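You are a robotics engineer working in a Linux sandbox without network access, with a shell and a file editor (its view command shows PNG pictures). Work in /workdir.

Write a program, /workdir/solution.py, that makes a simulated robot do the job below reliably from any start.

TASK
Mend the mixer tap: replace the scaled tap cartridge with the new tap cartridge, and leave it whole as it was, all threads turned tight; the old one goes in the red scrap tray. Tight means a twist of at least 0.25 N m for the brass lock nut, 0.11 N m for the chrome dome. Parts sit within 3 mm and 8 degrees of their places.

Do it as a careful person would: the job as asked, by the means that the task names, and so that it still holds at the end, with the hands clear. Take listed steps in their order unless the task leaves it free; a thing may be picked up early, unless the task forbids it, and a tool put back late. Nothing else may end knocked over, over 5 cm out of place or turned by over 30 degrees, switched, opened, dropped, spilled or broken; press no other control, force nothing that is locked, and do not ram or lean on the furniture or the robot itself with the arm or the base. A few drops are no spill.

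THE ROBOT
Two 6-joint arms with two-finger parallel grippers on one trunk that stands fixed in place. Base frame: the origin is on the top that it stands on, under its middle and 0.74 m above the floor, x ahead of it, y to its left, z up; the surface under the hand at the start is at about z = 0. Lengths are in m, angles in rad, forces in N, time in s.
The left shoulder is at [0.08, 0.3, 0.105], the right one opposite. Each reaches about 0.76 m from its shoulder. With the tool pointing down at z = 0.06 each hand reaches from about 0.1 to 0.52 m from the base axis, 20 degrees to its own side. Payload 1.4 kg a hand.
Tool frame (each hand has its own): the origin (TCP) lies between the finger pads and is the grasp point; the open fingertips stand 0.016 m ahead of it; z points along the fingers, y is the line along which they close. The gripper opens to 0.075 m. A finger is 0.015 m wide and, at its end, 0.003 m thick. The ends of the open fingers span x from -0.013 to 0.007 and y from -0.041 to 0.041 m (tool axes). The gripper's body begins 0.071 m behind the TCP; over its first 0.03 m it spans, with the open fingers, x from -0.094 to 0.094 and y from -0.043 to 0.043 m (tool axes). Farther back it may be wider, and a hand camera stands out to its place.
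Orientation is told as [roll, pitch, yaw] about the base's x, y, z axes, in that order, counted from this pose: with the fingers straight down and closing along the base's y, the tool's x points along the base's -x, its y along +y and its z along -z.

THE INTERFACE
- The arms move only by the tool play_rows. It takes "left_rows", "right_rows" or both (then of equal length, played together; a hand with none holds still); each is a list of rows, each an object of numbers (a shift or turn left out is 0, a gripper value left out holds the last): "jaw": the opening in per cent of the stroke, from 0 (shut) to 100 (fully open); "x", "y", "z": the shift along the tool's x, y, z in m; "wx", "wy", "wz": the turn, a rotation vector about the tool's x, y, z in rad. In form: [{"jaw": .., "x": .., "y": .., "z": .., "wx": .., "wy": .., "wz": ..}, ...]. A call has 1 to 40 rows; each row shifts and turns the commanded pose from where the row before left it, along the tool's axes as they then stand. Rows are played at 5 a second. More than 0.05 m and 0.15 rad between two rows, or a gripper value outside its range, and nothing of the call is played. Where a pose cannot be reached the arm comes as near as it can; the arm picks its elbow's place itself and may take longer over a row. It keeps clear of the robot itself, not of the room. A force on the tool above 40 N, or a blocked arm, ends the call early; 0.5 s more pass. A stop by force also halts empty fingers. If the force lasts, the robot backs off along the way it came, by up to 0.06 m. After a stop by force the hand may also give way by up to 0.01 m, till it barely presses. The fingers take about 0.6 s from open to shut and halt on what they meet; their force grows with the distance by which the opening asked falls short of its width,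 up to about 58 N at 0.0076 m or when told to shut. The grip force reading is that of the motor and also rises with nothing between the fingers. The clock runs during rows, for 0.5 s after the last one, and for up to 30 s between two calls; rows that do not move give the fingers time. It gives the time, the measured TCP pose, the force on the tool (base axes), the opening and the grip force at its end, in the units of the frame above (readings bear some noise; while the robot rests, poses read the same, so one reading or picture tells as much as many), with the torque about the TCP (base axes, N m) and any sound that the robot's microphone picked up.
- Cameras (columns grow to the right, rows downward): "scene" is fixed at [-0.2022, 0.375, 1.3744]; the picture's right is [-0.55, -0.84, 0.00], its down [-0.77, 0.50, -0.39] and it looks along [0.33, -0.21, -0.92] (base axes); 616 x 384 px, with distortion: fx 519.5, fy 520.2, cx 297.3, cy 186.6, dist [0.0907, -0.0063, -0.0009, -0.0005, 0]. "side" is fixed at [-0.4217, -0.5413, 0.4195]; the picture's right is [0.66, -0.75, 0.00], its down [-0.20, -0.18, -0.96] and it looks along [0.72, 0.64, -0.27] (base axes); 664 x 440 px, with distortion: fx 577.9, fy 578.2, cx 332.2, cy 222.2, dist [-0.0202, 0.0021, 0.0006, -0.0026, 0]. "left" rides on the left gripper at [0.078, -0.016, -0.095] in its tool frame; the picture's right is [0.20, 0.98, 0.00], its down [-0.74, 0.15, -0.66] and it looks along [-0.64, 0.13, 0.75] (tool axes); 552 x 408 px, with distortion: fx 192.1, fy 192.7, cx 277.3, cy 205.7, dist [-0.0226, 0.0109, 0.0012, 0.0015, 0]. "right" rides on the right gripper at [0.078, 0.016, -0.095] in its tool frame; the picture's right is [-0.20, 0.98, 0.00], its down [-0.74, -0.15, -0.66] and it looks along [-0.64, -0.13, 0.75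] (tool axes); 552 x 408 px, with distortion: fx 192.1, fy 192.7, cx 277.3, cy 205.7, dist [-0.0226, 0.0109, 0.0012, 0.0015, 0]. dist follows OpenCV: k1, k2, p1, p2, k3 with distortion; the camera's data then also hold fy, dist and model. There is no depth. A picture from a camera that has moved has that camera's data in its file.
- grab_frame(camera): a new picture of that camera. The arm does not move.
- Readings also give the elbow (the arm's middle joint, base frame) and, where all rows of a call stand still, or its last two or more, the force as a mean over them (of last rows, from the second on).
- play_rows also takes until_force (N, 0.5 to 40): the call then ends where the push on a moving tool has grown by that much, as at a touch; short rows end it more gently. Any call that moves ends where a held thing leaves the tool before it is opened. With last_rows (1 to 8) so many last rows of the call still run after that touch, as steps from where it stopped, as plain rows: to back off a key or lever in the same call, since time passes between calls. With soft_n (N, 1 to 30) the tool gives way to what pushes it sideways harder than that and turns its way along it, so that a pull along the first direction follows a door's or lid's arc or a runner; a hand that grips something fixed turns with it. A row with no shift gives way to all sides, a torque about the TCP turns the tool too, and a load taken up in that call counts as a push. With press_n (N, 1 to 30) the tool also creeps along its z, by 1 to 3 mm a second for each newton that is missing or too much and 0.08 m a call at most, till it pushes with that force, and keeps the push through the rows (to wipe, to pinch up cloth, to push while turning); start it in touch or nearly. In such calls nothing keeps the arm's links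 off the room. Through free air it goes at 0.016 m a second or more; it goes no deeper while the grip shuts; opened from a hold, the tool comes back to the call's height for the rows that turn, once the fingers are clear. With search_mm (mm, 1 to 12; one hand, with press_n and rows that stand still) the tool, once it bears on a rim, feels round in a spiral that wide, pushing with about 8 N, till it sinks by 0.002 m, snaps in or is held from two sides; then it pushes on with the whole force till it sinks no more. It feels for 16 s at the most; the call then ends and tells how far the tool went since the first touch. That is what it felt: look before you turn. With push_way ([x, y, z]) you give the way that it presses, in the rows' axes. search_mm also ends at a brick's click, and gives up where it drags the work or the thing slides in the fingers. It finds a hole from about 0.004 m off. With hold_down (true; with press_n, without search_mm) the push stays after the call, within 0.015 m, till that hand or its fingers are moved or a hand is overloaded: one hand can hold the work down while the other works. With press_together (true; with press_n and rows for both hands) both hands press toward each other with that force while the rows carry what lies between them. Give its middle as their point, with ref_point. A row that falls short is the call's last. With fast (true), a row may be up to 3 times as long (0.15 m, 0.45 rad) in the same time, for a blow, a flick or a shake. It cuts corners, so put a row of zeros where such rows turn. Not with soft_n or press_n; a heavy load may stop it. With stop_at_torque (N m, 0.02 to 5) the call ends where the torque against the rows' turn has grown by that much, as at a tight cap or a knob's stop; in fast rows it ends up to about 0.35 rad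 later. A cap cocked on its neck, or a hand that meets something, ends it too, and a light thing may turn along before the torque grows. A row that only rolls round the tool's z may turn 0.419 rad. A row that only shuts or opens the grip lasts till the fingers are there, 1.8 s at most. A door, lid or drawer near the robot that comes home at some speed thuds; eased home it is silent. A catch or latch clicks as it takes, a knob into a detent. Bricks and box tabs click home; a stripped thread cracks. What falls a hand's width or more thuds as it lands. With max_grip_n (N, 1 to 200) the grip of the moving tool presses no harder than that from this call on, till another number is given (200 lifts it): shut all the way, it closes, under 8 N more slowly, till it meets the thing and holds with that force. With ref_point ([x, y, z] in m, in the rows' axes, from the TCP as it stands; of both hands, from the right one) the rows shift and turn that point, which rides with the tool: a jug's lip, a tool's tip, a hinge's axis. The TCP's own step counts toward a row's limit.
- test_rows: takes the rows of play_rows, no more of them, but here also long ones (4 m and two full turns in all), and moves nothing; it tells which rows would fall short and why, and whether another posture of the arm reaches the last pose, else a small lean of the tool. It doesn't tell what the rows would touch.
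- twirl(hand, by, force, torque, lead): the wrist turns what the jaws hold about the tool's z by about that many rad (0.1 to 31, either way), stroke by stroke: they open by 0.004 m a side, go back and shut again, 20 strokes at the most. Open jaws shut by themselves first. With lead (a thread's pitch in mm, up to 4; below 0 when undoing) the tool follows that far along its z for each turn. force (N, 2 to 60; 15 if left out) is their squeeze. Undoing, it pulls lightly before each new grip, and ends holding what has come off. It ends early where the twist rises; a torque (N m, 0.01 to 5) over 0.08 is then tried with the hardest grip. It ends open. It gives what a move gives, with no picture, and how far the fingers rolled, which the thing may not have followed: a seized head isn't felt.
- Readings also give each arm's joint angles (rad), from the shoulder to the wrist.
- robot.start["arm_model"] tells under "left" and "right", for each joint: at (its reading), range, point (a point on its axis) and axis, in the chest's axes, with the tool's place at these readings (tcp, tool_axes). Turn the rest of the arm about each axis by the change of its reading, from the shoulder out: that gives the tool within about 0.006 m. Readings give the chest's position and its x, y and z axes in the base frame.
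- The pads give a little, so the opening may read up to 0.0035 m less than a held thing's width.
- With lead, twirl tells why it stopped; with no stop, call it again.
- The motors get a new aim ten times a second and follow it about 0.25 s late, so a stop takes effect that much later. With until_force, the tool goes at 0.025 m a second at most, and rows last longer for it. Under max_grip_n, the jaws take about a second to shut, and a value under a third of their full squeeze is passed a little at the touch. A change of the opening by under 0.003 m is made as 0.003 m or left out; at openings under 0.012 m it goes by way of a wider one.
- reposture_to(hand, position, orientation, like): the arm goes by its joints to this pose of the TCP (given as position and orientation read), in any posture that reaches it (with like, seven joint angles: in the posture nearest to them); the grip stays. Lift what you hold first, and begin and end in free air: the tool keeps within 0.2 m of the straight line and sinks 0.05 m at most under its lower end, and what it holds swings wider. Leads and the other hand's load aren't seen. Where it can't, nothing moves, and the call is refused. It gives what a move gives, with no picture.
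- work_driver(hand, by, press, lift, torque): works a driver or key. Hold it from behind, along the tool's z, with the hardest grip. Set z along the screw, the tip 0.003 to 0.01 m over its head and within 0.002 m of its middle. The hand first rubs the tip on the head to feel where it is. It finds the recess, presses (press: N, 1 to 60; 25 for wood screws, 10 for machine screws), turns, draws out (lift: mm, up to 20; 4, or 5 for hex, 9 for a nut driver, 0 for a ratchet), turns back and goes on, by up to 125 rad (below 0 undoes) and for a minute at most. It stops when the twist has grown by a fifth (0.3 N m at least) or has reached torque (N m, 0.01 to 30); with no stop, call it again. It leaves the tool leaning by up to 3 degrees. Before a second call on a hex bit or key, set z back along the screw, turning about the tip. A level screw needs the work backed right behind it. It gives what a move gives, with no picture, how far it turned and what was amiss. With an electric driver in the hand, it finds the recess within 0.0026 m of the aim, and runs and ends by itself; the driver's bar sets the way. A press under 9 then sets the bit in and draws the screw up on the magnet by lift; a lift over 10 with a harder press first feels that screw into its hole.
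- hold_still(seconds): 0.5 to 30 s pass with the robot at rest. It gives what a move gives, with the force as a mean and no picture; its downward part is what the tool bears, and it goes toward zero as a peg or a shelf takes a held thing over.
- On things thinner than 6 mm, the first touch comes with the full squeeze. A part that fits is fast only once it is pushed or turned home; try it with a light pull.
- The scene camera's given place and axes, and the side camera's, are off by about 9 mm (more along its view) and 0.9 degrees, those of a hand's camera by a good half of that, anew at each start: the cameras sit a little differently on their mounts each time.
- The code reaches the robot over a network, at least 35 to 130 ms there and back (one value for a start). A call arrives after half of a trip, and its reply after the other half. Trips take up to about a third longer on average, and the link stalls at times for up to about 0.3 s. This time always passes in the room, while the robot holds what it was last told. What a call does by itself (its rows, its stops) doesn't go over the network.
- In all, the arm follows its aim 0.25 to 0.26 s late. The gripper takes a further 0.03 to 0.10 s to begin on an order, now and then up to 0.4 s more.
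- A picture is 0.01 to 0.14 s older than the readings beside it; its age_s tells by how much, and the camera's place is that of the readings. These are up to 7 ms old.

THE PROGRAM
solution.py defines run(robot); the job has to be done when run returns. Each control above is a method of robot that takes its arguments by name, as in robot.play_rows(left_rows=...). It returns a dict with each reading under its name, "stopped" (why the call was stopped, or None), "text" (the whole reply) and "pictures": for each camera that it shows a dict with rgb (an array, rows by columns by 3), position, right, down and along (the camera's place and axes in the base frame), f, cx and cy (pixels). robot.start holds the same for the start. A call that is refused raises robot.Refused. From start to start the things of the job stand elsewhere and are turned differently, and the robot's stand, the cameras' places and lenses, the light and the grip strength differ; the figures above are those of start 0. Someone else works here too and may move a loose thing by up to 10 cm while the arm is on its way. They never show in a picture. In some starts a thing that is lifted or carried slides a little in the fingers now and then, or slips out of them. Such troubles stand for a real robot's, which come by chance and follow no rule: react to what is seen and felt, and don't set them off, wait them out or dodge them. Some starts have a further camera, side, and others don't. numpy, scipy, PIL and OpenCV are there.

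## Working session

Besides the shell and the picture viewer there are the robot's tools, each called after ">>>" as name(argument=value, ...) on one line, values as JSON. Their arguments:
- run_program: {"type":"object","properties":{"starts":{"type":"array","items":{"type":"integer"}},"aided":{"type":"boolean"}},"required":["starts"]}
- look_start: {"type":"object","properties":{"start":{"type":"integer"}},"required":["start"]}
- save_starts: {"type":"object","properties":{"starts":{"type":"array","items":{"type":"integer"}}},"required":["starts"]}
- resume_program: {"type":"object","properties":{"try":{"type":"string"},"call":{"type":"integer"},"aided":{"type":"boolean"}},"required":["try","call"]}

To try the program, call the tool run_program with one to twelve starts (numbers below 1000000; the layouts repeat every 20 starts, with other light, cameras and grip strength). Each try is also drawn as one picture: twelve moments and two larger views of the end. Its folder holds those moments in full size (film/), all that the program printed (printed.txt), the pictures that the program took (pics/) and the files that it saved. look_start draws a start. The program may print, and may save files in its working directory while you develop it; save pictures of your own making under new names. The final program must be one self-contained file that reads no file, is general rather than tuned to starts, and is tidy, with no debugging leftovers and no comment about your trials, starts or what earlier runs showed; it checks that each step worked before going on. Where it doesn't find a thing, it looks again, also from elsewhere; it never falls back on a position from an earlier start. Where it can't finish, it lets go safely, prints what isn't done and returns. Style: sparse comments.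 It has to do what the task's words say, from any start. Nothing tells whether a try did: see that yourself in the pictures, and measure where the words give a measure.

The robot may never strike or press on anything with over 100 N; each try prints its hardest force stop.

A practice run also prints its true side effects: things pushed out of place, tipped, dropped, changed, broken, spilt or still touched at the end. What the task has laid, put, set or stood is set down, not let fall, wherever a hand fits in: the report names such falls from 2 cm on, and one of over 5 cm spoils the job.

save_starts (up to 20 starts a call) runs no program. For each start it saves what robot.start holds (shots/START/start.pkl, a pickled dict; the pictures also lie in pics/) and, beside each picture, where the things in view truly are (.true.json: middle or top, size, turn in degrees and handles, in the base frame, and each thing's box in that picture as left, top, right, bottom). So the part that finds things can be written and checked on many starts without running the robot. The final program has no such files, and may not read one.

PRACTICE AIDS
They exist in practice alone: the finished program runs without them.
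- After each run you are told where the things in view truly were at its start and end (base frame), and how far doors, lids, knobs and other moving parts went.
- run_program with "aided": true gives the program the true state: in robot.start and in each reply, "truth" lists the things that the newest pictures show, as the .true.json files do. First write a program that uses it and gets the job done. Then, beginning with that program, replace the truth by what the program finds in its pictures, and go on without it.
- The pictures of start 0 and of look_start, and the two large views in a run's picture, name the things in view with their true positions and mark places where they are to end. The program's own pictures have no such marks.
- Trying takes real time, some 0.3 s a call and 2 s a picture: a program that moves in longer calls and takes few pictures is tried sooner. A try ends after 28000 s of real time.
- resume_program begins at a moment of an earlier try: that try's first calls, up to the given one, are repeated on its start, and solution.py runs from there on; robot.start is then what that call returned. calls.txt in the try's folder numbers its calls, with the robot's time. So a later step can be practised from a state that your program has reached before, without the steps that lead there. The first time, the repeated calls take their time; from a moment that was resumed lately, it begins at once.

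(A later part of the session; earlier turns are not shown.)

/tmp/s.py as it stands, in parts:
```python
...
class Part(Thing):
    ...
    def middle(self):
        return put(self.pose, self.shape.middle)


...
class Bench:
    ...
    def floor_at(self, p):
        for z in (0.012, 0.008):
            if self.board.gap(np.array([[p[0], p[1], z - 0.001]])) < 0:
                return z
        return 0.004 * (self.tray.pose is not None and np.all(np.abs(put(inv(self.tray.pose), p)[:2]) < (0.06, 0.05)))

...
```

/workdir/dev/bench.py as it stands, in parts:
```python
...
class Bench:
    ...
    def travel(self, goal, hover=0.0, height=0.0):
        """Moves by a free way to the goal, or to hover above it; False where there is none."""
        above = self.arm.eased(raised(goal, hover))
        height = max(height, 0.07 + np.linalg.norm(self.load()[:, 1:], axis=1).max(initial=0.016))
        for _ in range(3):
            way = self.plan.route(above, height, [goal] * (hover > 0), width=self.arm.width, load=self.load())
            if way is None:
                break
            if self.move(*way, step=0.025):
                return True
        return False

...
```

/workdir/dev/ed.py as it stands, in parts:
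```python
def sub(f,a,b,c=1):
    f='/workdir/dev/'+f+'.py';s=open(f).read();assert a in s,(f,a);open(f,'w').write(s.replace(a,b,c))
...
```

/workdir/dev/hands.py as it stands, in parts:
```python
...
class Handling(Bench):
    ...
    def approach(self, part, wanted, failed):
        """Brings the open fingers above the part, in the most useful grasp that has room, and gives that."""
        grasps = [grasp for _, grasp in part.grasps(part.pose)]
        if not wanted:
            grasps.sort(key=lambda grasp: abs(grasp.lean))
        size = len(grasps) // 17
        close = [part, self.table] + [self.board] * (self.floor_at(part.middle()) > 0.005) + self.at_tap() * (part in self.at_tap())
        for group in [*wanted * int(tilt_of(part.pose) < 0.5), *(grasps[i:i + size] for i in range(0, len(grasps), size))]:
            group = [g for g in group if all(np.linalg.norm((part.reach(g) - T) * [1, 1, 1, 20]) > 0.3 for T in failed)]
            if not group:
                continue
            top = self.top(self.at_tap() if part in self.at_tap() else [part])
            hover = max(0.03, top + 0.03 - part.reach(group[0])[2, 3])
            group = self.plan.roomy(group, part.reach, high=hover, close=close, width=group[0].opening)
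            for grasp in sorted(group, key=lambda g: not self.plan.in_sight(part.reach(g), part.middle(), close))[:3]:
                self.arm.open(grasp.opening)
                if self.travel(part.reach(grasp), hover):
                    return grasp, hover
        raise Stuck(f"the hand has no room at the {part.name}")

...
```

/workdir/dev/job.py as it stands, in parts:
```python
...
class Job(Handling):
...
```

```bash
cd /workdir && cat dev/parts.py dev/dbg.py dev/sol_dev.py dev/build.py dev/res dev/lg dev/ed.py
```

```text
from scene import *
from scipy.spatial import ConvexHull
from functools import lru_cache


class Solid:
    """A convex body, given by its corners."""

    def __init__(self, corners):
        self.corners = corners
        self.planes = np.unique(np.round(ConvexHull(corners).equations, 6), axis=0)

    def gap(self, P):
        return np.max(P @ self.planes[:, :3].T + self.planes[:, 3], -1)

    def hides(self, P, eye):
        """For each point, whether the straight line to the eye cuts through the body."""
        depth = -(P @ self.planes[:, :3].T + self.planes[:, 3] + 0.0003)
        slope = (eye - P) @ self.planes[:, :3].T + 1e-12
        return np.where(slope < 0, depth / slope, 0).max(1, initial=0) < np.where(slope > 0, depth / slope, 1).min(1, initial=1)


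def skin(solids, spacing=0.012):
    """Points spread over the surfaces of convex bodies."""
    points = [np.vstack(solids)]
    for corners in solids:
        for a, b, c in corners[ConvexHull(corners).simplices]:
            n = int(2 * np.max(np.linalg.norm([a - b, b - c, c - a], axis=1)) / spacing) + 1
            w = np.array([(i, j, n - i - j) for i in range(n + 1) for j in range(n + 1 - i)]) / n
            points.append((w @ [a, b, c])[np.argsort(w.min(1) > 0, kind="stable")])
    points = np.vstack(points)
    return points[np.unique(np.round(points / spacing), axis=0, return_index=True)[1]]


class Shape:
    """A turned part with its foot at z = 0: walls (r, z, r, z), the circles that show as edges (r, z, or r, z, x, y)
    and square bars. rests holds the ways it can lie on a level, each as a turn and the headings worth telling apart."""

    def __init__(self, walls, circles, rests, bars=()):
        self.walls, self.circles, self.bars = walls, circles, bars
        self.solids = [np.vstack([ring(r0, z0, 16), ring(r1, z1, 16)]) for r0, z0, r1, z1 in walls] + [block(*b) for b in bars]
        self.bodies, self.skin = [Solid(P) for P in self.solids], np.vstack(self.solids + [skin(self.solids, 0.01)])
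        self.radius, self.height, self.middle = walls[0][0], self.skin[:, 2].max(), Z * walls[0][3] / 2
        self.headings = rests[0][1]
        self.rests = [turn(Z * yaw) @ R for R, yaws in rests for yaw in yaws]

    def laid(self, R, p):
        """The pose, turned by R, in which its middle is over p and its lowest point is level with p."""
        return pose(R, p - np.r_[(R @ self.middle)[:2], np.min(self.skin @ R[2])])

    def nudged(self, T, shift, w):
        """The pose, shifted and turned about the part's middle."""
        middle = put(T, self.middle)
        return pose(turn(w), middle + shift) @ pose(p=-middle) @ T

    def outline(self, eye):
        """The edges that show from a point in the part's frame."""
        outline, blank = Outline(), np.zeros(3)
        for r, z, *centre in self.circles:
            out = ring(1, 0, max(10, int(r * 1700)))
            outline.add(out * r + [*(centre or (0, 0)), z], np.cross(Z, out), out, blank)
        for r0, z0, r1, z1 in self.walls:
            if r0 == r1 and np.hypot(*eye[:2]) > 1.5 * r0:
                for s in (-1, 1):
                    out = turn(Z * (np.arctan2(eye[1], eye[0]) + s * np.arccos(r0 / np.hypot(*eye[:2]))))[:, 0]
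                    outline.line(out * r0 + Z * z0, out * r0 + Z * z1, out, blank, int((z1 - z0) / 0.004))
        for bar in self.bars:
            corners = block(*bar)
            for i, j in ((i, i | bit) for i in range(8) for bit in (1, 2, 4) if not i & bit):
                a, b = corners[i], corners[j]
                count = int(np.clip(np.linalg.norm(b - a) / 0.0025, 3, 14))
                outline.line(a, b, unit(a + b - 2 * corners.mean(0)), blank, count)
        return outline.only(~np.any([body.hides(outline.P, eye) for body in self.bodies], 0))


ALL_ROUND = np.arange(24) * np.pi / 12
UPRIGHT, SIDEWAYS, INVERTED = (turn(X * a) for a in (0, np.pi / 2, np.pi))
RING_RESTS = [(UPRIGHT, [0]), (INVERTED, [0]), (SIDEWAYS, ALL_ROUND)]
LEVER = Shape([(0.021, 0, 0.021, 0.0235), (0.021, 0.0235, 0.018, 0.027)],
              [(0.0212, 0), (0.0212, 0.0235), (0.018, 0.0273), (0.0026, 0.0273, 0.01, -0.004), (0.0026, 0.0273, 0.01, 0.004)],
              [(R, ALL_ROUND) for R in (UPRIGHT, INVERTED, turn(Y * 0.155) @ SIDEWAYS, turn(Y * 0.155) @ SIDEWAYS.T)],
              [((0.018, 0.0775), (-0.0088, 0.0088), (0.018, 0.025))])
DOME = Shape([(0.027, 0, 0.027, 0.030), (0.027, 0.030, 0.023, 0.034)],
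             [(0.0272, 0), (0.0245, 0), (0.0273, 0.030), (0.0233, 0.034), (0.0128, 0.034)], RING_RESTS)
NUT = Shape([(0.0236, 0, 0.0236, 0.0236)], [(0.0236, 0), (0.0195, 0), (0.0236, 0.0234), (0.0124, 0.0236)], RING_RESTS)
CARTRIDGE = Shape([(0.0175, 0, 0.0175, 0.0358), (0.0122, 0.0358, 0.0122, 0.0457)],
                  [(0.0175, 0.0002), (0.0175, 0.0358), (0.0122, 0.0358), (0.0122, 0.0457)],
                  [(UPRIGHT, ALL_ROUND[:6:2]), (SIDEWAYS, ALL_ROUND)], [((-0.004, 0.004), (-0.004, 0.004), (0.0457, 0.064))])


@lru_cache(8)
def grain(view, blur):
    """The edges' direction (as a doubled angle) and sureness at each pixel; zero where the picture is hidden."""
    image = np.sqrt(view.smooth + 4)
    gx, gy = (cv2.Sobel(image, cv2.CV_32F, *d) / 8 for d in ((1, 0), (0, 1)))
    field = np.stack([np.sum(gx * gx - gy * gy, 2), np.sum(2 * gx * gy, 2)], -1)
    field *= ((1 - view.hidden) / (np.sum(gx * gx + gy * gy, 2) + 0.2 ** 2))[..., None]
    return cv2.GaussianBlur(field, (0, 0), blur) if blur else field


def agreement(shape, view, field, T, shifts):
    """How well the picture's edges follow the shape at T, moved by each of the shifts."""
    camera = inv(T) @ view.pose
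    outline = shape.outline(camera[:3, 3])
    n = outline.seen(view, camera)[1]
    uv = view.pixels(put(T, outline.P) + shifts[:, None])
    doubled = np.stack([n[:, 0] ** 2 - n[:, 1] ** 2, 2 * n[:, 0] * n[:, 1]], 1)
    return np.mean(np.sum(view.sample(uv, field) * doubled, 2) * view.inside(uv), 1)


def fit_part(shape, view, pose_of, x, centre, spread, reaches=(3, 2, 1.5)):
    """Fits a state x, with the part at pose_of(x), to the picture's edges."""
    for reach in reaches:
        camera = inv(pose_of(x)) @ view.pose
        outline = shape.outline(camera[:3, 3])
        uv, n = outline.seen(view, camera)
        offset, ok = view.edges(uv, n, outline.tint, reach, 4)
        ok &= view.sample(uv, view.hidden) < 0.5
        P, target, n = outline.P[ok], (uv + n * offset[:, None])[ok], n[ok]

        def residual(x):
            return np.sum((view.pixels(put(pose_of(x), P)) - target) * n, 1) / 0.6
        x = solve(residual, x, np.array(spread), centre, soft=reach * 0.6, rounds=3)[0]
    return x


def grid(span, step):
    return np.arange(-np.round(span / step), np.round(span / step) + 1) * step


def search(shape, view, guesses, span, heights=(0.0,), keep=4):
    """The best matches to the picture, as (score, pose), among the guessed poses, each shifted sideways by up to span."""
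    pixel = max(np.linalg.norm(guesses[0][:3, 3] - view.pose[:3, 3]) - 0.02, 0.08) / view.f[0]

    def shifted(T, blur, reach, step):
        shifts = block(grid(reach, step), grid(reach, step), heights)
        score = agreement(shape, view, grain(view, blur), T, shifts)
        return score.max(), pose(p=shifts[score.argmax()]) @ T

    def refined(T):
        turns = grid(0.13, 0.043) if shape.bars or abs(T[2, 2]) < 0.9 else [0]
        return ranked(shifted(shape.nudged(T, 0, Z * yaw), 0, min(3 * pixel, span), pixel) for yaw in turns)[0]
    if span > 3 * pixel:
        guesses = [T for _, T in ranked(shifted(T, 1.5, span, 3 * pixel) for T in guesses)[:keep]]
    return ranked(map(refined, guesses))


def consensus(shape, views, guesses):
    """The pose near one of the guesses that suits all the pictures best, with its score. A picture without the board
    in it may be off by some millimetres."""
    slack = block(grid(0.006, 0.0012), grid(0.006, 0.0012), [0])

    def score(T, blur):
        return np.mean([agreement(shape, view, grain(view, blur), T, slack / (6 if view.board > 60 else 1)).max() for view in views])

    def climbed(T):
        for size, blur in ((0.003, 1.5), (0.003, 1.5), (0.002, 0), (0.002, 0), (0.001, 0)):
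            best = score(T, blur)
            for x in np.vstack([np.eye(6), -np.eye(6)]) * size * [1, 1, 1, 40, 40, 25]:
                moved = shape.nudged(T, x[:3], x[3:])
                if (new := score(moved, blur)) > best + 0.15 * np.hypot(*x[3:5]):
                    best, T = new, moved
        return best, T
    return ranked(climbed(T) for _, T in ranked((score(T, 1.5), T) for T in guesses)[:4])[0]
"""dev-only logging hooks"""
import pickle,os,numpy as np,cv2,time,sys,functools,traceback
S={'n':0,'calls':0,'truth':{},'pic':None,'all':{},'depth':0,'clock':0}
def log(*a):
    with open('log.txt','a') as f: print(*[np.round(x,4).tolist() if isinstance(x,(np.ndarray,float,np.floating)) else x for x in a],file=f)
def desc(T): return 'None' if T is None else f"p{(T[:3,3]*1000).round(1).tolist()} tilt{np.degrees(np.arcsin(np.clip(T[:2,2],-1,1))).round(1).tolist()}{'^' if T[2,2]>.5 else '>' if T[2,2]>-.5 else ''} yaw{np.degrees(np.arctan2(-T[0,1],T[1,1])):.1f}"
def note(r):
    S['truth']={t['name']:t for t in r.get('truth',[]) if 'centre' in t}
    if 'B' not in S and 'chrome dome' in S['truth']:
        d=S['truth']['chrome dome'];B=np.eye(4);a=np.radians(d['yaw']-90);B[:2,:2]=[[np.cos(a),-np.sin(a)],[np.sin(a),np.cos(a)]];B[:2,3]=d['centre'][:2];S['B']=B
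    for k,t in S['truth'].items():
        o=S['all'].get(k);S['all'][k]=t
        if o and o['foot_top_z'][0]<0.01 and t['foot_top_z'][0]<0.01 and np.linalg.norm(np.subtract(o['centre'],t['centre'])[:2])>0.006: log(S['calls'],'!!MOVED',k,o['centre'],t['centre'],o['yaw'],t['yaw'],t['tilt'])
class Spy:
    def __init__(s,robot): s._r=robot;s.start=robot.start;s.Refused=robot.Refused
    def __getattr__(s,name):
        if name.startswith('_'): raise AttributeError(name)
        def f(**k):
            S['calls']+=1
            try: r=getattr(s._r,name)(**k)
            except s.Refused as e: log(S['calls'],'!!REFUSED',name,str(e)[:200]);raise
            S['clock']=r.get('clock',S['clock'])
            if name=='grab_frame': S['pic']=r['pictures'][k['camera']];note(r)
            if name=='test_rows' and 'short' in r['text']: log(S['calls'],'!test',r['text'][:200])
            return r
        return f
    def __getstate__(s): return {}
    def __setstate__(s,d): pass
def true_pose(name):
    t=[t for k,t in S['truth'].items() if name.split()[0 if 'cartridge' in name else -1] in k]
    if not t or 'B' not in S: return 'unseen'
    t=t[0];B=S['B'];p=(np.array(t['centre'])-B[:3,3])@B[:3,:3];yaw=np.radians(t['yaw']-90)-np.arctan2(B[1,0],B[0,0]);c=0.0285 if 'lever' in name else 0.0015 if 'cartridge' in name else 0
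    return f"true[{(p[0]-c*np.cos(yaw))*1000:.1f} {(p[1]-c*np.sin(yaw))*1000:.1f} {t['foot_top_z'][0]*1000:.0f}] tilt{t['tilt']} yaw{(np.degrees(yaw)+180)%360-180:.0f}"
def who():
    f=sys._getframe(2);n=[]
    while f and len(n)<2:
        if f.f_code.co_name not in ('move','w','play','look','<genexpr>','<listcomp>','trv','<lambda>'): n.append(f.f_code.co_name)
        f=f.f_back
    return '/'.join(n[::-1])
def hook(m):
    Arm,Job=m.Arm,m.Job;play,look=Arm.play,Arm.look
    def p(s,rows,**o):
        ok=play(s,rows,**o);r=s.reply
        log(S['calls'],who(),f"t{r['clock']}",desc(s.tool()),'off',((s.aim-s.tool())[:3,3]*1000).round(1),'F',s.force,'Mz',s.moment[2],'w',s.width,'g',r[s.side+'_grasp_force']);return ok
    take=Arm.take
    def t(s,r):
        take(s,r);extra=[l[:160] for l in r['text'].split('\n') if not l.startswith(('left_','right_','chest','clock')) and 'joints allow' not in l]
        if extra and S['calls']: log(S['calls'],'!!TEXT',*extra)
    def l(s,*a,**k):
        old=s.tool();v=look(s,*a,**k);n=f"{S['calls']:04d}";j=S.get('job')
        pickle.dump(dict(pic=S['pic'],C=v.pose,M=s.mount,T=s.tool(),w=s.width,truth=S['truth'],B=S.get('B'),read=s.read,who=who(),board=v.board,held=j and j.held and (j.held.name,j.held.hold),poses=j and {t.name:t.pose for t in j.plan.things},base=s.base()),open(f'my_{n}.pkl','wb'))
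        log(S['calls'],who(),'LOOK',v.board,desc(s.tool()),'shift',((s.tool()-old)[:3,3]*1000).round(1));return v
    Arm.play,Arm.look,Arm.take=p,l,t
    def wrap(name,after=None,enter=False):
        if not hasattr(Job,name): return
        f=getattr(Job,name)
        def w(s,*a,**k):
            S['job']=s;nm=[getattr(x,'name',None) for x in a if hasattr(x,'name')]
            if enter:
                log(S['calls'],f"== {name}",*nm,f"t{S['clock']} cpu{time.process_time():.0f}");pickle.dump((dict(S,pic=None,job=None),s),open(f"job_{S['calls']:04d}_{name}.pk",'wb'))
            r=f(s,*a,**k)
            if after: log(S['calls'],'->',name,*nm,*after(s,a,r))
            return r
        setattr(Job,name,w)
    Job.note=lambda s,e:log(S['calls'],'!!SETBACK',e)
    for n in ('attempt','pull_out','park','unscrew','scrap','press_in','screw_on','fetch','offer','give_up'): wrap(n,enter=True)
    wrap('hunt',lambda s,a,r:(desc(a[0].pose),true_pose(a[0].name)),True)
    wrap('study',lambda s,a,r:(r,*((round(float(s.score[0]),2),desc(s.score[1])) if isinstance(s.score,tuple) and np.ndim(s.score[1]) else ()),true_pose(a[0].name)))
    wrap('sight',lambda s,a,r:(r,round(float(s.score),2),desc(a[0].pose),true_pose(a[0].name)))
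    wrap('check_hold',lambda s,a,r:(s.held.name,r,round(float(s.score),2),'hold',desc(s.held.hold),'at',desc(s.arm.tool()@s.held.hold),true_pose(s.held.name)))
    wrap('find_rib',lambda s,a,r:(r,np.array(getattr(s,'shares',[]),float),desc(a[0].pose),true_pose(a[0].name)))
    wrap('sink',lambda s,a,r:(s.held.name,r))
    wrap('seated',lambda s,a,r:(r,np.array(s.score,float),true_pose(a[0].name)))
    wrap('sight_tray',lambda s,a,r:(desc(r),true_pose('tray')))
    wrap('sweep',lambda s,a,r:(np.degrees(r).round(),))
    wrap('approach',lambda s,a,r:(r[0].width,np.degrees(r[0][4:]).round(),r[1]))
    wrap('pick',lambda s,a,r:(r,))
    tr=Job.travel
    def trv(s,*a,**k):
        t0=time.process_time();r=tr(s,*a,**k)
        if not r or time.process_time()-t0>3: log(S['calls'],'!travel',r,desc(a[0]),round(time.process_time()-t0,1))
        return r
    Job.travel=trv
def guarded(f,*a):
    try: f(*a)
    except Exception: log('!!CRASH',traceback.format_exc());raise
    finally: log(S['calls'],'== END',f"t{S['clock']} cpu{time.process_time():.0f}")
def run(m,robot):
    hook(m);note(robot.start);guarded(m.run,Spy(robot));ending(robot)
def restore(m,robot,f):
    hook(m);s,j=pickle.load(open(f,'rb'));S.update(s);j.robot=j.arm.robot=Spy(robot);S['job']=j;return j

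def rest(j,stop=99):
    import job
    for i in range(j.done,min(stop,len(job.STEPS))): j.done=i;j.attempt(job.STEPS[i][1])
def ending(robot):
    robot.hold_still(seconds=1.5);note(robot.grab_frame(camera='scene'))
    for n in ('lever','dome','lock nut','scaled cartridge','new cartridge'): log('== FINAL',n,true_pose(n))
import sys; sys.path.insert(0,'/workdir/dev')
import job,dbg
def run(robot): dbg.run(job,robot)
import re,sys
mods=['vis','kin','arm','scene','parts','room','bench','hands','job']
head='"""Replaces the cartridge of a mixer tap with one arm, guided by the scene camera and the hand\'s camera."""\n'
imports=set();body=[]
for m in mods:
    lines=open(f'/workdir/dev/{m}.py').read().split('\n');keep=[]
    for l in lines:
        if re.match(r'(from|import) \w',l):
            if l.split()[1] not in mods: imports.add(l)
        elif '#DEV' not in l: keep.append(l)
    body.append('\n'.join(keep).strip('\n'))
std=[l for l in imports if l.split()[1] in ('re','functools','itertools','time','typing','contextlib')]
order=lambda ls:sorted(ls,key=lambda l:(l.startswith('from'),l))
text=head+'\n'.join(order(std))+'\n\n'+'\n'.join(order(imports-set(std)))+'\n\n'+'\n\n\n'.join(body)+'\n'
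open(sys.argv[1] if len(sys.argv)>1 else '/workdir/solution.py','w').write(text);print(len(text.split('\n')),'lines')
#!/bin/bash
# usage: res run_start call 'python code using j'
f=$(ls /workdir/runs/$1/job_$(printf %04d $2)_*.pk | head -1)
cat > /workdir/solution.py <<X
import sys; sys.path.insert(0,'/workdir/dev')
import job,dbg
from job import *
from dbg import log
def run(robot):
    j=dbg.restore(job,robot,'$f')
    def go():
        ${3:-dbg.rest(j)}
    dbg.guarded(go)
X
echo $f
#!/bin/bash
# usage: lg run_start [grep-pattern] [width]
f=/workdir/runs/$1/log.txt
sed 's/ cartridge//g; s/; the commanded pose.*//; s/ (right hand)//; s/ (left hand)//; s/, / /g; s/\.0\b//g' $f | grep -E -e "${2:-.}" | cut -c1-${3:-200}
def sub(f,a,b,c=1):
    f='/workdir/dev/'+f+'.py';s=open(f).read();assert a in s,(f,a);open(f,'w').write(s.replace(a,b,c))
def cut(f,a,b,new):
    f='/workdir/dev/'+f+'.py';s=open(f).read();i=s.index(a);j=s.index(b,i) if b else len(s);open(f,'w').write(s[:i]+new+s[j:])
```

```bash
cd /workdir && cat dev/vis.py dev/kin.py
```

```text
import numpy as np
import cv2
from scipy.linalg import block_diag
from scipy.spatial.transform import Rotation

X, Y, Z = np.eye(3)
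DOWN = np.diag([-1.0, 1.0, -1.0])


def turn(v):
    return cv2.Rodrigues(np.asarray(v, float).reshape(3))[0]


def turn_of(R):
    return Rotation.from_matrix(R).as_rotvec()


def pose(R=np.eye(3), p=(0, 0, 0)):
    T = np.eye(4)
    T[:3, :3], T[:3, 3] = R, p
    return T


def twist(x):
    return pose(turn(x[3:6]), x[:3])


def inv(T):
    return pose(T[:3, :3].T, -T[:3, :3].T @ T[:3, 3])


def put(T, P):
    return np.asarray(P, float) @ T[:3, :3].T + T[:3, 3]


def wrap(a):
    return (a + np.pi) % (2 * np.pi) - np.pi


def unit(v):
    v = np.asarray(v, float)
    return v / np.maximum(np.linalg.norm(v, axis=-1, keepdims=True), 1e-12)


def ranked(pairs):
    return sorted(pairs, key=lambda pair: -pair[0])


def solve(residual, x, root, centre, soft=1.0, rounds=5):
    """Robust Gauss-Newton. The prior has its mean at centre and the covariance root @ root.T."""
    root = np.diag(root) if np.ndim(root) == 1 else root
    u = np.linalg.solve(root, x - centre)
    for _ in range(rounds):
        x = centre + root @ u
        r = residual(x)
        J = np.stack([(residual(x + d * 1e-3) - r) * 1e3 for d in root.T], 1)
        w = 1 / (1 + (r / soft) ** 2)
        H = J.T @ (J * w[:, None]) + np.eye(len(u))
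        u = u - np.linalg.solve(H, J.T @ (w * r) + u)
    return centre + root @ u, root @ np.linalg.solve(H, root.T)


class View:
    def __init__(self, picture):
        self.rgb = np.asarray(picture["rgb"], np.float32)
        self.smooth = cv2.GaussianBlur(self.rgb, (0, 0), 0.7)
        u, _, vt = np.linalg.svd(np.array([picture["right"], picture["down"], picture["along"]], float).T)
        self.pose = pose(u @ vt, picture["position"])
        self.f = np.array([picture["f"], picture.get("fy", picture["f"])], float)
        self.c = np.array([picture["cx"], picture["cy"]], float)
        self.k = np.array(picture.get("dist", np.zeros(5)), float)
        self.size = np.array(self.rgb.shape[1::-1])

    def pixels(self, P, camera=None):
        camera = self.pose if camera is None else camera
        q = (np.asarray(P, float) - camera[:3, 3]) @ camera[:3, :3]
        depth = np.maximum(q[..., 2], 1e-3)
        x, y, k = q[..., 0] / depth, q[..., 1] / depth, self.k
        r2 = np.minimum(x * x + y * y, 4.0)
        g = 1 + r2 * (k[0] + r2 * (k[1] + r2 * k[4]))
        return np.stack([x * g + 2 * k[2] * x * y + k[3] * (r2 + 2 * x * x),
                         y * g + 2 * k[3] * x * y + k[2] * (r2 + 2 * y * y)], -1) * self.f + self.c

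    def on_level(self, uv, z):
        uv = np.asarray(uv, float)
        K = np.array([[self.f[0], 0, self.c[0]], [0, self.f[1], self.c[1]], [0, 0, 1]])
        n = cv2.undistortPoints(uv.reshape(-1, 1, 2), K, self.k).reshape(uv.shape)
        d = np.concatenate([n, np.ones_like(n[..., :1])], -1) @ self.pose[:3, :3].T
        return self.pose[:3, 3] + d * ((z - self.pose[2, 3]) / np.minimum(d[..., 2:], -1e-3))

    def inside(self, uv, margin=2):
        return np.all((uv > margin) & (uv < self.size - 1 - margin), -1)

    def sample(self, uv, image=None):
        image = self.smooth if image is None else image
        flat = np.clip(uv, -5, 3000).astype(np.float32).reshape(-1, 2)
        grid = np.resize(flat, (-(-len(flat) // 512), 512, 2))
        out = cv2.remap(image, grid, None, cv2.INTER_LINEAR, borderMode=cv2.BORDER_REPLICATE)
        return out.reshape(-1, *image.shape[2:])[:len(flat)].reshape(*uv.shape[:-1], *image.shape[2:])

    def edges(self, uv, normal, tint, reach, least=2.0):
        """Offset along each normal to the strongest colour step of the given tint (zero: any)."""
        t = np.arange(-reach - 1, reach + 1.01, 0.5)
        along = normal[:, ::-1] * [1, -1]
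        strip = sum(self.sample((uv + along * s)[:, None] + normal[:, None] * t[:, None]) for s in (-0.8, 0, 0.8)) / 3
        step = strip[:, 2:] - strip[:, :-2]
        score = np.where(np.any(tint, 1)[:, None], np.einsum("ntc,nc->nt", step, tint), np.linalg.norm(step, axis=2))
        t = t[1:-1]
        peak = (score[:, 1:-1] >= score[:, :-2]) & (score[:, 1:-1] > score[:, 2:])
        best = np.argmax(peak * score[:, 1:-1] * (1 - 0.4 * (t[1:-1] / reach) ** 2), 1) + 1
        i = np.arange(len(uv))
        a, b, c = score[i, best - 1], score[i, best], score[i, best + 1]
        offset = t[best] + 0.25 * (a - c) / np.minimum(a - 2 * b + c, -1e-6)
        return offset, peak[i, best - 1] & (b > least) & self.inside(uv)


class Outline:
    """Edge samples of a model: points, tangents, outward directions and the colour step going out."""

    def __init__(self):
        self.P = self.T = self.N = self.tint = np.zeros((0, 3))

    def add(self, P, T, N, tint):
        parts = np.broadcast_arrays(P, T, N, unit(tint))
        self.P, self.T, self.N, self.tint = (np.vstack(p) for p in zip((self.P, self.T, self.N, self.tint), parts))
        return self

    def line(self, a, b, out, tint, count):
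        a, b = np.array(a, float), np.array(b, float)
        return self.add(a + (b - a) * ((np.arange(count) + 0.5) / count)[:, None], unit(b - a), out, tint)

    def only(self, keep):
        self.P, self.T, self.N, self.tint = (a[keep] for a in (self.P, self.T, self.N, self.tint))
        return self

    def seen(self, view, camera):
        uv = view.pixels(self.P, camera)
        n = unit(view.pixels(self.P + self.T * 1e-4, camera) - uv)[:, ::-1] * [1, -1]
        return uv, n * np.sign(np.sum(n * (view.pixels(self.P + self.N * 1e-4, camera) - uv), 1))[:, None]


def ring(radius, z, count=24):
    a = np.arange(count) * 2 * np.pi / count
    return np.stack([radius * np.cos(a), radius * np.sin(a), np.full(count, z)], 1)


def drum(radius, z0, z1):
    return np.vstack([ring(radius, z0, 16), ring(radius, z1, 16)])


def block(xs, ys, zs):
    return np.array([[x, y, z] for x in xs for y in ys for z in zs])


def shade(view, solids, camera, grow=2):
    """Mask of the pixels that convex solids cover."""
    mask = np.zeros(view.rgb.shape[:2], np.uint8)
    for P in solids:
        P = P[(P - camera[:3, 3]) @ camera[:3, 2] > 0.005]
        if len(P) > 2:
            cv2.fillConvexPoly(mask, cv2.convexHull(np.round(view.pixels(P, camera)).astype(np.int32)), 1)
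    return cv2.dilate(mask, np.ones((2 * grow + 1,) * 2, np.uint8)).astype(np.float32)


def finger_outline(width):
    lines = [((0.0059, 0.0040, 0.011), (0.0060, 0.00736, -0.008), 1, 10),
             ((0.0063, 0.00954, -0.016), (0.0061, 0.02389, -0.050), 1, 20),
             ((-0.0097, 0.00005, 0.011), (-0.0510, 0.00269, -0.035), -1, 24)]
    outline = Outline()
    for s in (-1, 1):
        for a, b, out, count in lines:
            outline.line((a + Y * width / 2) * [1, s, 1], (b + Y * width / 2) * [1, s, 1], Y * s * out, (1, 1, 1), count)
    return outline


def hand_solids(width):
    finger = np.array([[0.006, 0, 0.016], [0.006, 0.004, 0.016], [-0.006, 0, 0.016], [0.006, 0.026, -0.055],
                       [0.008, 0.026, -0.07], [0.008, 0, -0.07], [-0.075, 0.003, -0.06], [-0.07, 0.026, -0.07]])
    return [(finger + Y * width / 2) * [1, s, 1] for s in (-1, 1)] + [block((-0.09, 0.008), (-0.065, 0.065), (-0.13, -0.066))]


def fit_mount(view, nominal, width):
    """The hand camera's true place in the tool frame, from the fingers' outline."""
    outline, x = finger_outline(width), np.zeros(6)
    for reach in (14, 8, 4, 2):
        uv, n = outline.seen(view, nominal @ twist(x))
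        offset, ok = view.edges(uv, n, outline.tint, reach)
        P, target, n = outline.P[ok], (uv + n * offset[:, None])[ok], n[ok]

        def residual(x):
            return np.sum((view.pixels(P, nominal @ twist(x)) - target) * n, 1) / 0.4
        x = solve(residual, x, np.array([0.0035, 0.0035, 0.007, 0.005, 0.005, 0.005]), np.zeros(6), soft=reach / 2)[0]
    return nominal @ twist(x)


def yellowness(rgb):
    warm = (np.minimum(rgb[..., 0], 1.25 * rgb[..., 1]) + rgb[..., 1]) / 2
    return (warm - rgb[..., 2]) / (warm + rgb[..., 2] + 12)


def board_outline():
    """Eight edges of 30 samples each: the wooden board's, then the white plate's."""
    outline = Outline()
    for hx, hy, z, tint in ((0.07, 0.08, 0.0072, (-1, -0.45, 0.3)), (0.055, 0.055, 0.0122, (0.1, -0.3, -1))):
        for s in (-1, 1):
            outline.line((s * hx, 0.004 - hy, z), (s * hx, hy - 0.004, z), X * s, tint, 30)
            outline.line((0.004 - hx, s * hy, z), (hx - 0.004, s * hy, z), Y * s, tint, 30)
    return outline


def board_patches():
    """Points on the wood, on the plate and round the board, with the weight of yellowness at each."""
    def frame(hx, hy, z):
        t = np.linspace(-1, 1, 12)
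        return np.array([[u * hx, s * hy, z] for u in t for s in (-1, 1)] + [[s * hx, u * hy, z] for u in t for s in (-1, 1)])
    P = [frame(0.0625, 0.062, 0.008), frame(0.0625, 0.073, 0.008), frame(0.047, 0.047, 0.011), frame(0.079, 0.089, 0.004)]
    return np.vstack(P), np.repeat([1.0, 1.0, -1.0, -1.0], 48)


def tap_solids(top=0.13):
    solids = [drum(0.029, 0.01, min(top, 0.102)), block((0, 0.105), (-0.017, 0.017), (0.02, 0.05))]
    return solids + [drum(0.022, 0.1, top), block((0, 0.08), (-0.012, 0.012), (0.115, top))] * (top > 0.12)


def board_shift(view, camera, hand, solids, span):
    """Coarse search by colour: the camera pose, in the tap's frame, that lays the board on its picture."""
    P, weight = board_patches()
    image = np.where(hand > 0, np.nan, yellowness(view.smooth)).astype(np.float32)
    free = view.sample(view.pixels(P, camera), shade(view, solids, camera)) < 0.5
    steps = np.arange(-span, span + 1e-6, 0.004)
    shifts = block(steps, steps, [0])
    best = (-np.inf, np.eye(4))
    for yaw in (-0.08, 0, 0.08):
        for dz in (-0.012, 0, 0.012):
            uv = view.pixels(put(pose(turn(Z * yaw), Z * dz), P[free]) + shifts[:, None], camera)
            f = np.where(view.inside(uv), view.sample(uv, image), np.nan)
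            seen, f = np.isfinite(f), np.nan_to_num(f)
            mean = f.sum(1, keepdims=True) / np.maximum(seen.sum(1, keepdims=True), 1)
            score = np.sum((f - mean) * seen * weight[free], 1)
            if score.max() > best[0]:
                best = (score.max(), pose(turn(Z * yaw), Z * dz + shifts[score.argmax()]))
    return inv(best[1]) @ camera


def fit_board(view, camera_of, first, centre, cov, hidden, solids, reaches):
    """Fits a state x, with camera_of(x) in the tap's frame, to the board's edges. Gives x, its covariance,
    how many edge samples agree and how many should be in sight."""
    outline, n_state = board_outline(), len(centre)
    facing = np.sum((camera_of(first)[:3, 3] - outline.P) * outline.N, 1)[::30] > 0
    root = block_diag(np.linalg.cholesky(cov), np.diag(np.where(facing, 0.3, 0.12)))
    lean = np.repeat([0.15, -0.15], 4) + 0.2 * facing * (np.arange(8) < 4)
    x = np.r_[first, lean]
    for reach in reaches:
        camera = camera_of(x[:n_state])
        uv, n = outline.seen(view, camera)
        offset, ok = view.edges(uv, n, outline.tint, reach, 4)
        free = view.inside(uv) & (view.sample(uv, np.maximum(hidden, shade(view, solids, camera))) < 0.5)
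        ok &= free
        P, target, n, edge = outline.P[ok], (uv + n * offset[:, None])[ok], n[ok], np.flatnonzero(ok) // 30

        def residual(x):
            return (np.sum((view.pixels(P, camera_of(x[:n_state])) - target) * n, 1) + x[n_state:][edge]) / 0.3
        x, posterior = solve(residual, x, root, np.r_[centre, lean], soft=reach * 0.7, rounds=3)
    return x[:n_state], posterior[:n_state, :n_state], int(np.sum(np.abs(residual(x)) < 2)), int(free.sum())
from vis import *


class Chain:
    """Closed-form kinematics of one arm, with its measures taken from the robot's model."""

    def __init__(self, model, chest):
        point, axis = np.array(model["point"]) + chest, unit(model["axis"])
        axes, tcp = np.array(model["tool_axes"]).T, np.array(model["tcp"]) + chest
        self.foot = np.array([*point[0, :2], point[1, 2]])
        hinge = point[5] + axis[5] * ((point[6] - point[5]) @ axis[5])
        self.lengths = [np.linalg.norm(b - a) for a, b in zip((self.foot, point[1], point[3], point[4]),
                                                              (point[1], point[3], point[4], hinge))]
        self.offset = axes.T @ (tcp - hinge)
        used = [0, 1, 3, 4, 5, 6]
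        now = self.angles(pose(axes, tcp))
        sign = np.sign([axis[0, 2], 1, 1, 1, 1, 1])
        span = (np.array(model["range"]) - np.array(model["at"])[:, None])[used] * sign[:, None] + now[:, None]
        self.low, self.high = span.min(1), span.max(1)
        self.low[2] = 0.15

    def angles(self, T):
        """Joint angles for a tool pose; the elbow's is NaN where the arm is too short."""
        shoulder, upper, fore, link = self.lengths
        hinge = T[:3, 3] - T[:3, :3] @ self.offset - self.foot
        swing = np.arctan2(hinge[1], hinge[0])
        R = turn(-Z * swing) @ T[:3, :3]
        pitch, side = np.arctan2(R[0, 2], R[2, 2]) % (2 * np.pi), np.arcsin(np.clip(R[1, 2], -1, 1))
        r, z = np.hypot(*hinge[:2]) - shoulder - link * np.sin(pitch), hinge[2] - link * np.cos(pitch)
        c = (r * r + z * z - upper ** 2 - fore ** 2) / (2 * upper * fore)
        elbow = np.arccos(c) if abs(c) <= 1 else np.nan
        lift = np.arctan2(r, z) - np.arctan2(fore * np.sin(elbow), upper + fore * np.cos(elbow))
        return np.array([swing, lift, elbow, pitch - lift - elbow, side, np.arctan2(R[1, 0], R[1, 1])])

    def joints(self, q):
        """Shoulder, elbow, wrist and the wrist's second hinge."""
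        slopes = np.r_[np.pi / 2, np.cumsum(q[1:4])]
        links = np.stack([np.sin(slopes), np.zeros(4), np.cos(slopes)], 1) * np.array(self.lengths)[:, None]
        return self.foot + np.cumsum(links, 0) @ turn(Z * q[0]).T

    def tool(self, q):
        R = turn(Z * q[0]) @ turn(Y * np.sum(q[1:4])) @ turn(-X * q[4]) @ turn(Z * q[5])
        return pose(R, self.joints(q)[3] + R @ self.offset)

    def margins(self, q):
        return np.nan_to_num(np.minimum(q - self.low, self.high - q), nan=-1)
```

```bash
cd /workdir/dev && python - <<'E'
from ed import *
sub('bench','[goal] * (hover > 0)','[goal] if hover else []')
sub('hands','[self.board] * (self.floor_at(part.middle()) > 0.005)','[self.board] * int(self.floor_at(part.middle()) > 0.005)')
sub('dbg',"    Job.note=lambda","    Job.score=0.\n    Job.note=lambda")
E
cat scene.py; cd ..; cp dev/sol_dev.py solution.py
```

```text
from arm import *

CELL = 0.004
FLOOR = np.stack(np.meshgrid(np.arange(-0.45, 0.75, CELL), np.arange(-0.7, 0.7, CELL), [0.0], indexing="ij"), -1)[:, :, 0]
TRAY = block((-0.06, 0.06), (-0.05, 0.05), (0, 0.028))
LEAFLET = np.vstack([block((-0.097, 0.097), (-0.21, 0.21), [0]), block([-0.057], (-0.21, 0.21), [0.265])])


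def cell_of(P):
    i = np.round((np.asarray(P)[..., :2] - FLOOR[0, 0, :2]) / CELL).astype(int)
    return tuple(np.moveaxis(np.clip(i, 0, np.array(FLOOR.shape[:2]) - 1), -1, 0))


def level(x, y, yaw=0.0, z=0.0):
    return pose(turn(Z * yaw), (x, y, z))


def heading(T):
    return np.arctan2(T[1, 0], T[0, 0])


def hues(rgb):
    """Warmth, greenness and brightness; the first two stay the same in shadow."""
    r, g, b = np.moveaxis(np.log(rgb + 8), -1, 0)
    return np.stack([r - b, g - (r + b) / 2, (r + g + b) / 3], -1)


def commonest(values):
    near = np.abs(values[:, 0] - np.quantile(values[:, 0], 0.25)) < 0.1
    return np.median(values[near], 0)


def is_table(hue):
    return (np.abs(hue[..., 0]) < 0.12) & (np.abs(hue[..., 1]) < 0.07)


def best_match(layers, weights, yaws, half):
    """The level pose at which the templates weights(x, y) agree best with the layers, and the score."""
    t = np.arange(-half, half + 1e-6, CELL)
    u, v = np.meshgrid(t, t, indexing="ij")
    best = (-np.inf, None)
    for yaw in yaws:
        kernels = weights(u * np.cos(yaw) + v * np.sin(yaw), v * np.cos(yaw) - u * np.sin(yaw))
        score = sum(cv2.filter2D(np.float32(layer), -1, np.float32(k / k.sum()), borderType=cv2.BORDER_CONSTANT)
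                    for layer, k in zip(layers, kernels)) / len(layers)
        if score.max() > best[0]:
            best = (score.max(), level(*FLOOR.reshape(-1, 3)[score.argmax(), :2], yaw))
    return best


def blobs(mask):
    count, labels = cv2.connectedComponents(np.uint8(mask))
    return sorted((labels == i for i in range(1, count)), key=np.count_nonzero, reverse=True)


def coarse_pixels(view):
    return np.stack(np.meshgrid(*(np.arange(0, n, 3) for n in view.size)), -1)


def best_cover(view, gain, corners, places, yaws):
    """The level pose at which a convex body covers most gain on the coarse pixels, with that gain and its area."""
    def covered(x):
        hull = cv2.convexHull(np.int32(np.clip(view.pixels(put(level(*x), corners)), -2000, 2000) * 16 / 3))
        return gain[cv2.fillConvexPoly(np.zeros(gain.shape, np.uint8), hull, 1, shift=4) > 0]

    def best(tries):
        return max(tries, key=lambda x: covered(x).sum())
    tries = [best(places * [1, 1, 0] + Z * yaw) for yaw in yaws]
    for size in np.repeat([0.03, 0.015, 0.007, 0.003], 3):
        tries = [best(x + block(*[(0, -size, size)] * 3) * [1, 1, 5]) for x in tries]
    x = best(tries)
    return covered(x).sum(), covered(x).size, level(*x)


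def find_tray(view, hidden, on_table):
    """The red tray's pose, or None where less than about half of it shows."""
    hue, P = hues(view.smooth[::3, ::3]), view.on_level(coarse_pixels(view), 0.015)
    red = (hue[..., 1] < -0.25) & (hue[..., 0] > 0.45) & on_table(P)
    for blob in blobs(red)[:1]:
        gain = np.where(red, 1, hidden[::3, ::3] - 1)
        cover, area, T = best_cover(view, gain, TRAY, np.median(P[blob], 0)[None], np.arange(6) * np.pi / 6)
        if cover > 0.35 * area and view.inside(view.pixels(T[:3, 3]), 15):
            return T


class Survey:
    """A fixed camera's picture laid flat on the table, in the base frame."""

    def __init__(self, view, robot_solids):
        self.view, uv = view, view.pixels(FLOOR + Z * 0.005)
        self.hidden = shade(view, robot_solids, view.pose, 1)
        self.seen = view.inside(uv) & (view.sample(uv, self.hidden) < 0.5)
        middle = self.seen & (np.abs(FLOOR[..., 0] - 0.15) < 0.15) & (np.abs(FLOOR[..., 1]) < 0.3)
        self.image = hues(view.smooth)
        self.image -= commonest(view.sample(uv[middle], self.image))
        self.hue = view.sample(uv, self.image)
        table = cv2.morphologyEx(np.uint8(is_table(self.hue) & view.inside(uv)), cv2.MORPH_OPEN, np.ones((4, 4)))
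        self.table = np.any([b for b in blobs(table) if b.sum() > 150] or [table], 0)
        self.top = cv2.fillConvexPoly(np.zeros_like(table), cv2.convexHull(cv2.findNonZero(np.uint8(self.table))), 1) > 0

    def tap(self):
        def weights(x, y):
            outer, inner = np.maximum(np.abs(x) - 0.07, np.abs(y) - 0.08), np.maximum(np.abs(x), np.abs(y)) - 0.055
            return (outer < -0.002) & (inner > 0.002), np.abs(outer - 0.008) < 0.005, np.abs(inner + 0.008) < 0.005
        wood = np.clip((self.hue[..., 0] - 0.5) / 0.25, 0, 1) * (self.hue[..., 1] > -0.05) * self.top
        score, T = best_match((wood, 1 - wood, 1 - wood), weights, np.radians(np.arange(0, 180, 5)), 0.124)
        if score < 0.8:
            return None
        spout = block(np.arange(0.055, 0.1, 0.004), (-0.006, 0, 0.006), [0.045])

        def metal(T):
            hue = self.view.sample(self.view.pixels(put(T, spout)), self.image)
            return np.mean((hue[:, 0] > 0.15) & (hue[:, 0] < 0.65) & (hue[:, 2] > -0.6))
        T = max(T, T @ level(0, 0, np.pi), key=metal)
        x = np.array([*T[:2, 3], heading(T)])
        x = fit_board(self.view, lambda x: inv(level(*x)) @ self.view.pose, x, x, np.diag([0.004, 0.004, 0.06]) ** 2,
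                      self.hidden, tap_solids(), (3, 2))[0]
        return level(*x)

    def cartridge(self):
        blue = np.clip(-self.hue[..., 0] - 0.04, 0, 0.3)
        white = np.clip(self.hue[..., 0] - 0.1, 0, 0.2) * (self.hue[..., 2] > -0.1)
        core, wide = (lambda a: cv2.blur(a, (11, 11))), (lambda a: cv2.blur(a, (21, 21)))
        around = (wide(np.float32(self.table)) * 441 - core(np.float32(self.table)) * 121) / 320
        score = np.sqrt(np.maximum(core(blue) * core(white), 0)) * np.clip(around - 0.3, 0, 0.4) * self.top
        if score.max() > 0.002:
            p = FLOOR.reshape(-1, 3)[score.argmax()] + Z * 0.005
            return level(*self.view.on_level(self.view.pixels(p), 0.03)[:2])

    def leaflet(self):
        """The standing leaflet's pose: the one whose outline covers most paper and least table."""
        view, hue = self.view, self.image[::3, ::3]
        paper = cv2.morphologyEx(np.uint8((np.abs(hue[..., 0] - 0.4) < 0.15) & (hue[..., 2] > 0)), cv2.MORPH_CLOSE, np.ones((5, 5)))
        over_table = self.top[cell_of(view.on_level(coarse_pixels(view), 0))]
        gain = np.select([self.hidden[::3, ::3] > 0, is_table(hue), over_table], [0, -2, paper * 1.0], 0.4 * paper - 0.2)
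        places = FLOOR[::10, ::10][(self.top & ~self.table)[::10, ::10]]
        cover, _, T = best_cover(view, gain, LEAFLET, places, np.arange(16) * np.pi / 8)
        return T if cover > 200 else None
```

>>> run_program(starts=[11,16], aided=true)

```text
start 11: the program ran to its end; ended at 630 s after 434 calls; force stops 0; side effects: none; picture: runs/033_start11/film.png
truly, at the start (base frame, m): new tap cartridge middle [0.084, -0.019, 0.032], turned 75.0 degrees; chrome dome middle [0.187, -0.195, 0.085], turned 91.0 degrees; tap lever middle [0.215, -0.194, 0.117], turned 91.0 degrees; red scrap tray top [0.258, 0.0, 0.004], turned -88.0 degrees; red scrap tray middle [0.258, 0.0, 0.014], turned 92.0 degrees
truly, at the end (base frame, m): new tap cartridge middle [0.189, -0.195, 0.088], turned 92.0 degrees; chrome dome middle [0.187, -0.195, 0.085], turned -160.0 degrees; tap lever middle [0.215, -0.193, 0.117], turned 93.0 degrees; scaled tap cartridge middle [0.258, 0.003, 0.036], turned 105.0 degrees; red scrap tray top [0.258, 0.0, 0.004], turned -88.0 degrees; red scrap tray middle [0.258, 0.0, 0.014], turned 92.0 degrees

start 16: the program ran to its end; ended at 946 s after 755 calls; force stops 0; side effects: none; picture: runs/033_start16/film.png
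truly, at the start (base frame, m): new tap cartridge middle [0.074, 0.144, 0.032], turned -130.0 degrees; chrome dome middle [0.033, -0.111, 0.085], turned 59.0 degrees; tap lever middle [0.058, -0.126, 0.117], turned 59.0 degrees; red scrap tray top [0.243, 0.03, 0.004], turned -91.0 degrees; red scrap tray middle [0.243, 0.03, 0.014], turned 89.0 degrees
truly, at the end (base frame, m): new tap cartridge middle [0.034, -0.112, 0.088], turned 59.0 degrees; chrome dome middle [0.033, -0.111, 0.085], turned 136.0 degrees; tap lever middle [0.057, -0.126, 0.117], turned 58.0 degrees; scaled tap cartridge middle [0.249, 0.031, 0.036], turned 29.0 degrees; red scrap tray top [0.243, 0.03, 0.004], turned -91.0 degrees; red scrap tray middle [0.243, 0.03, 0.014], turned 89.0 degrees
```

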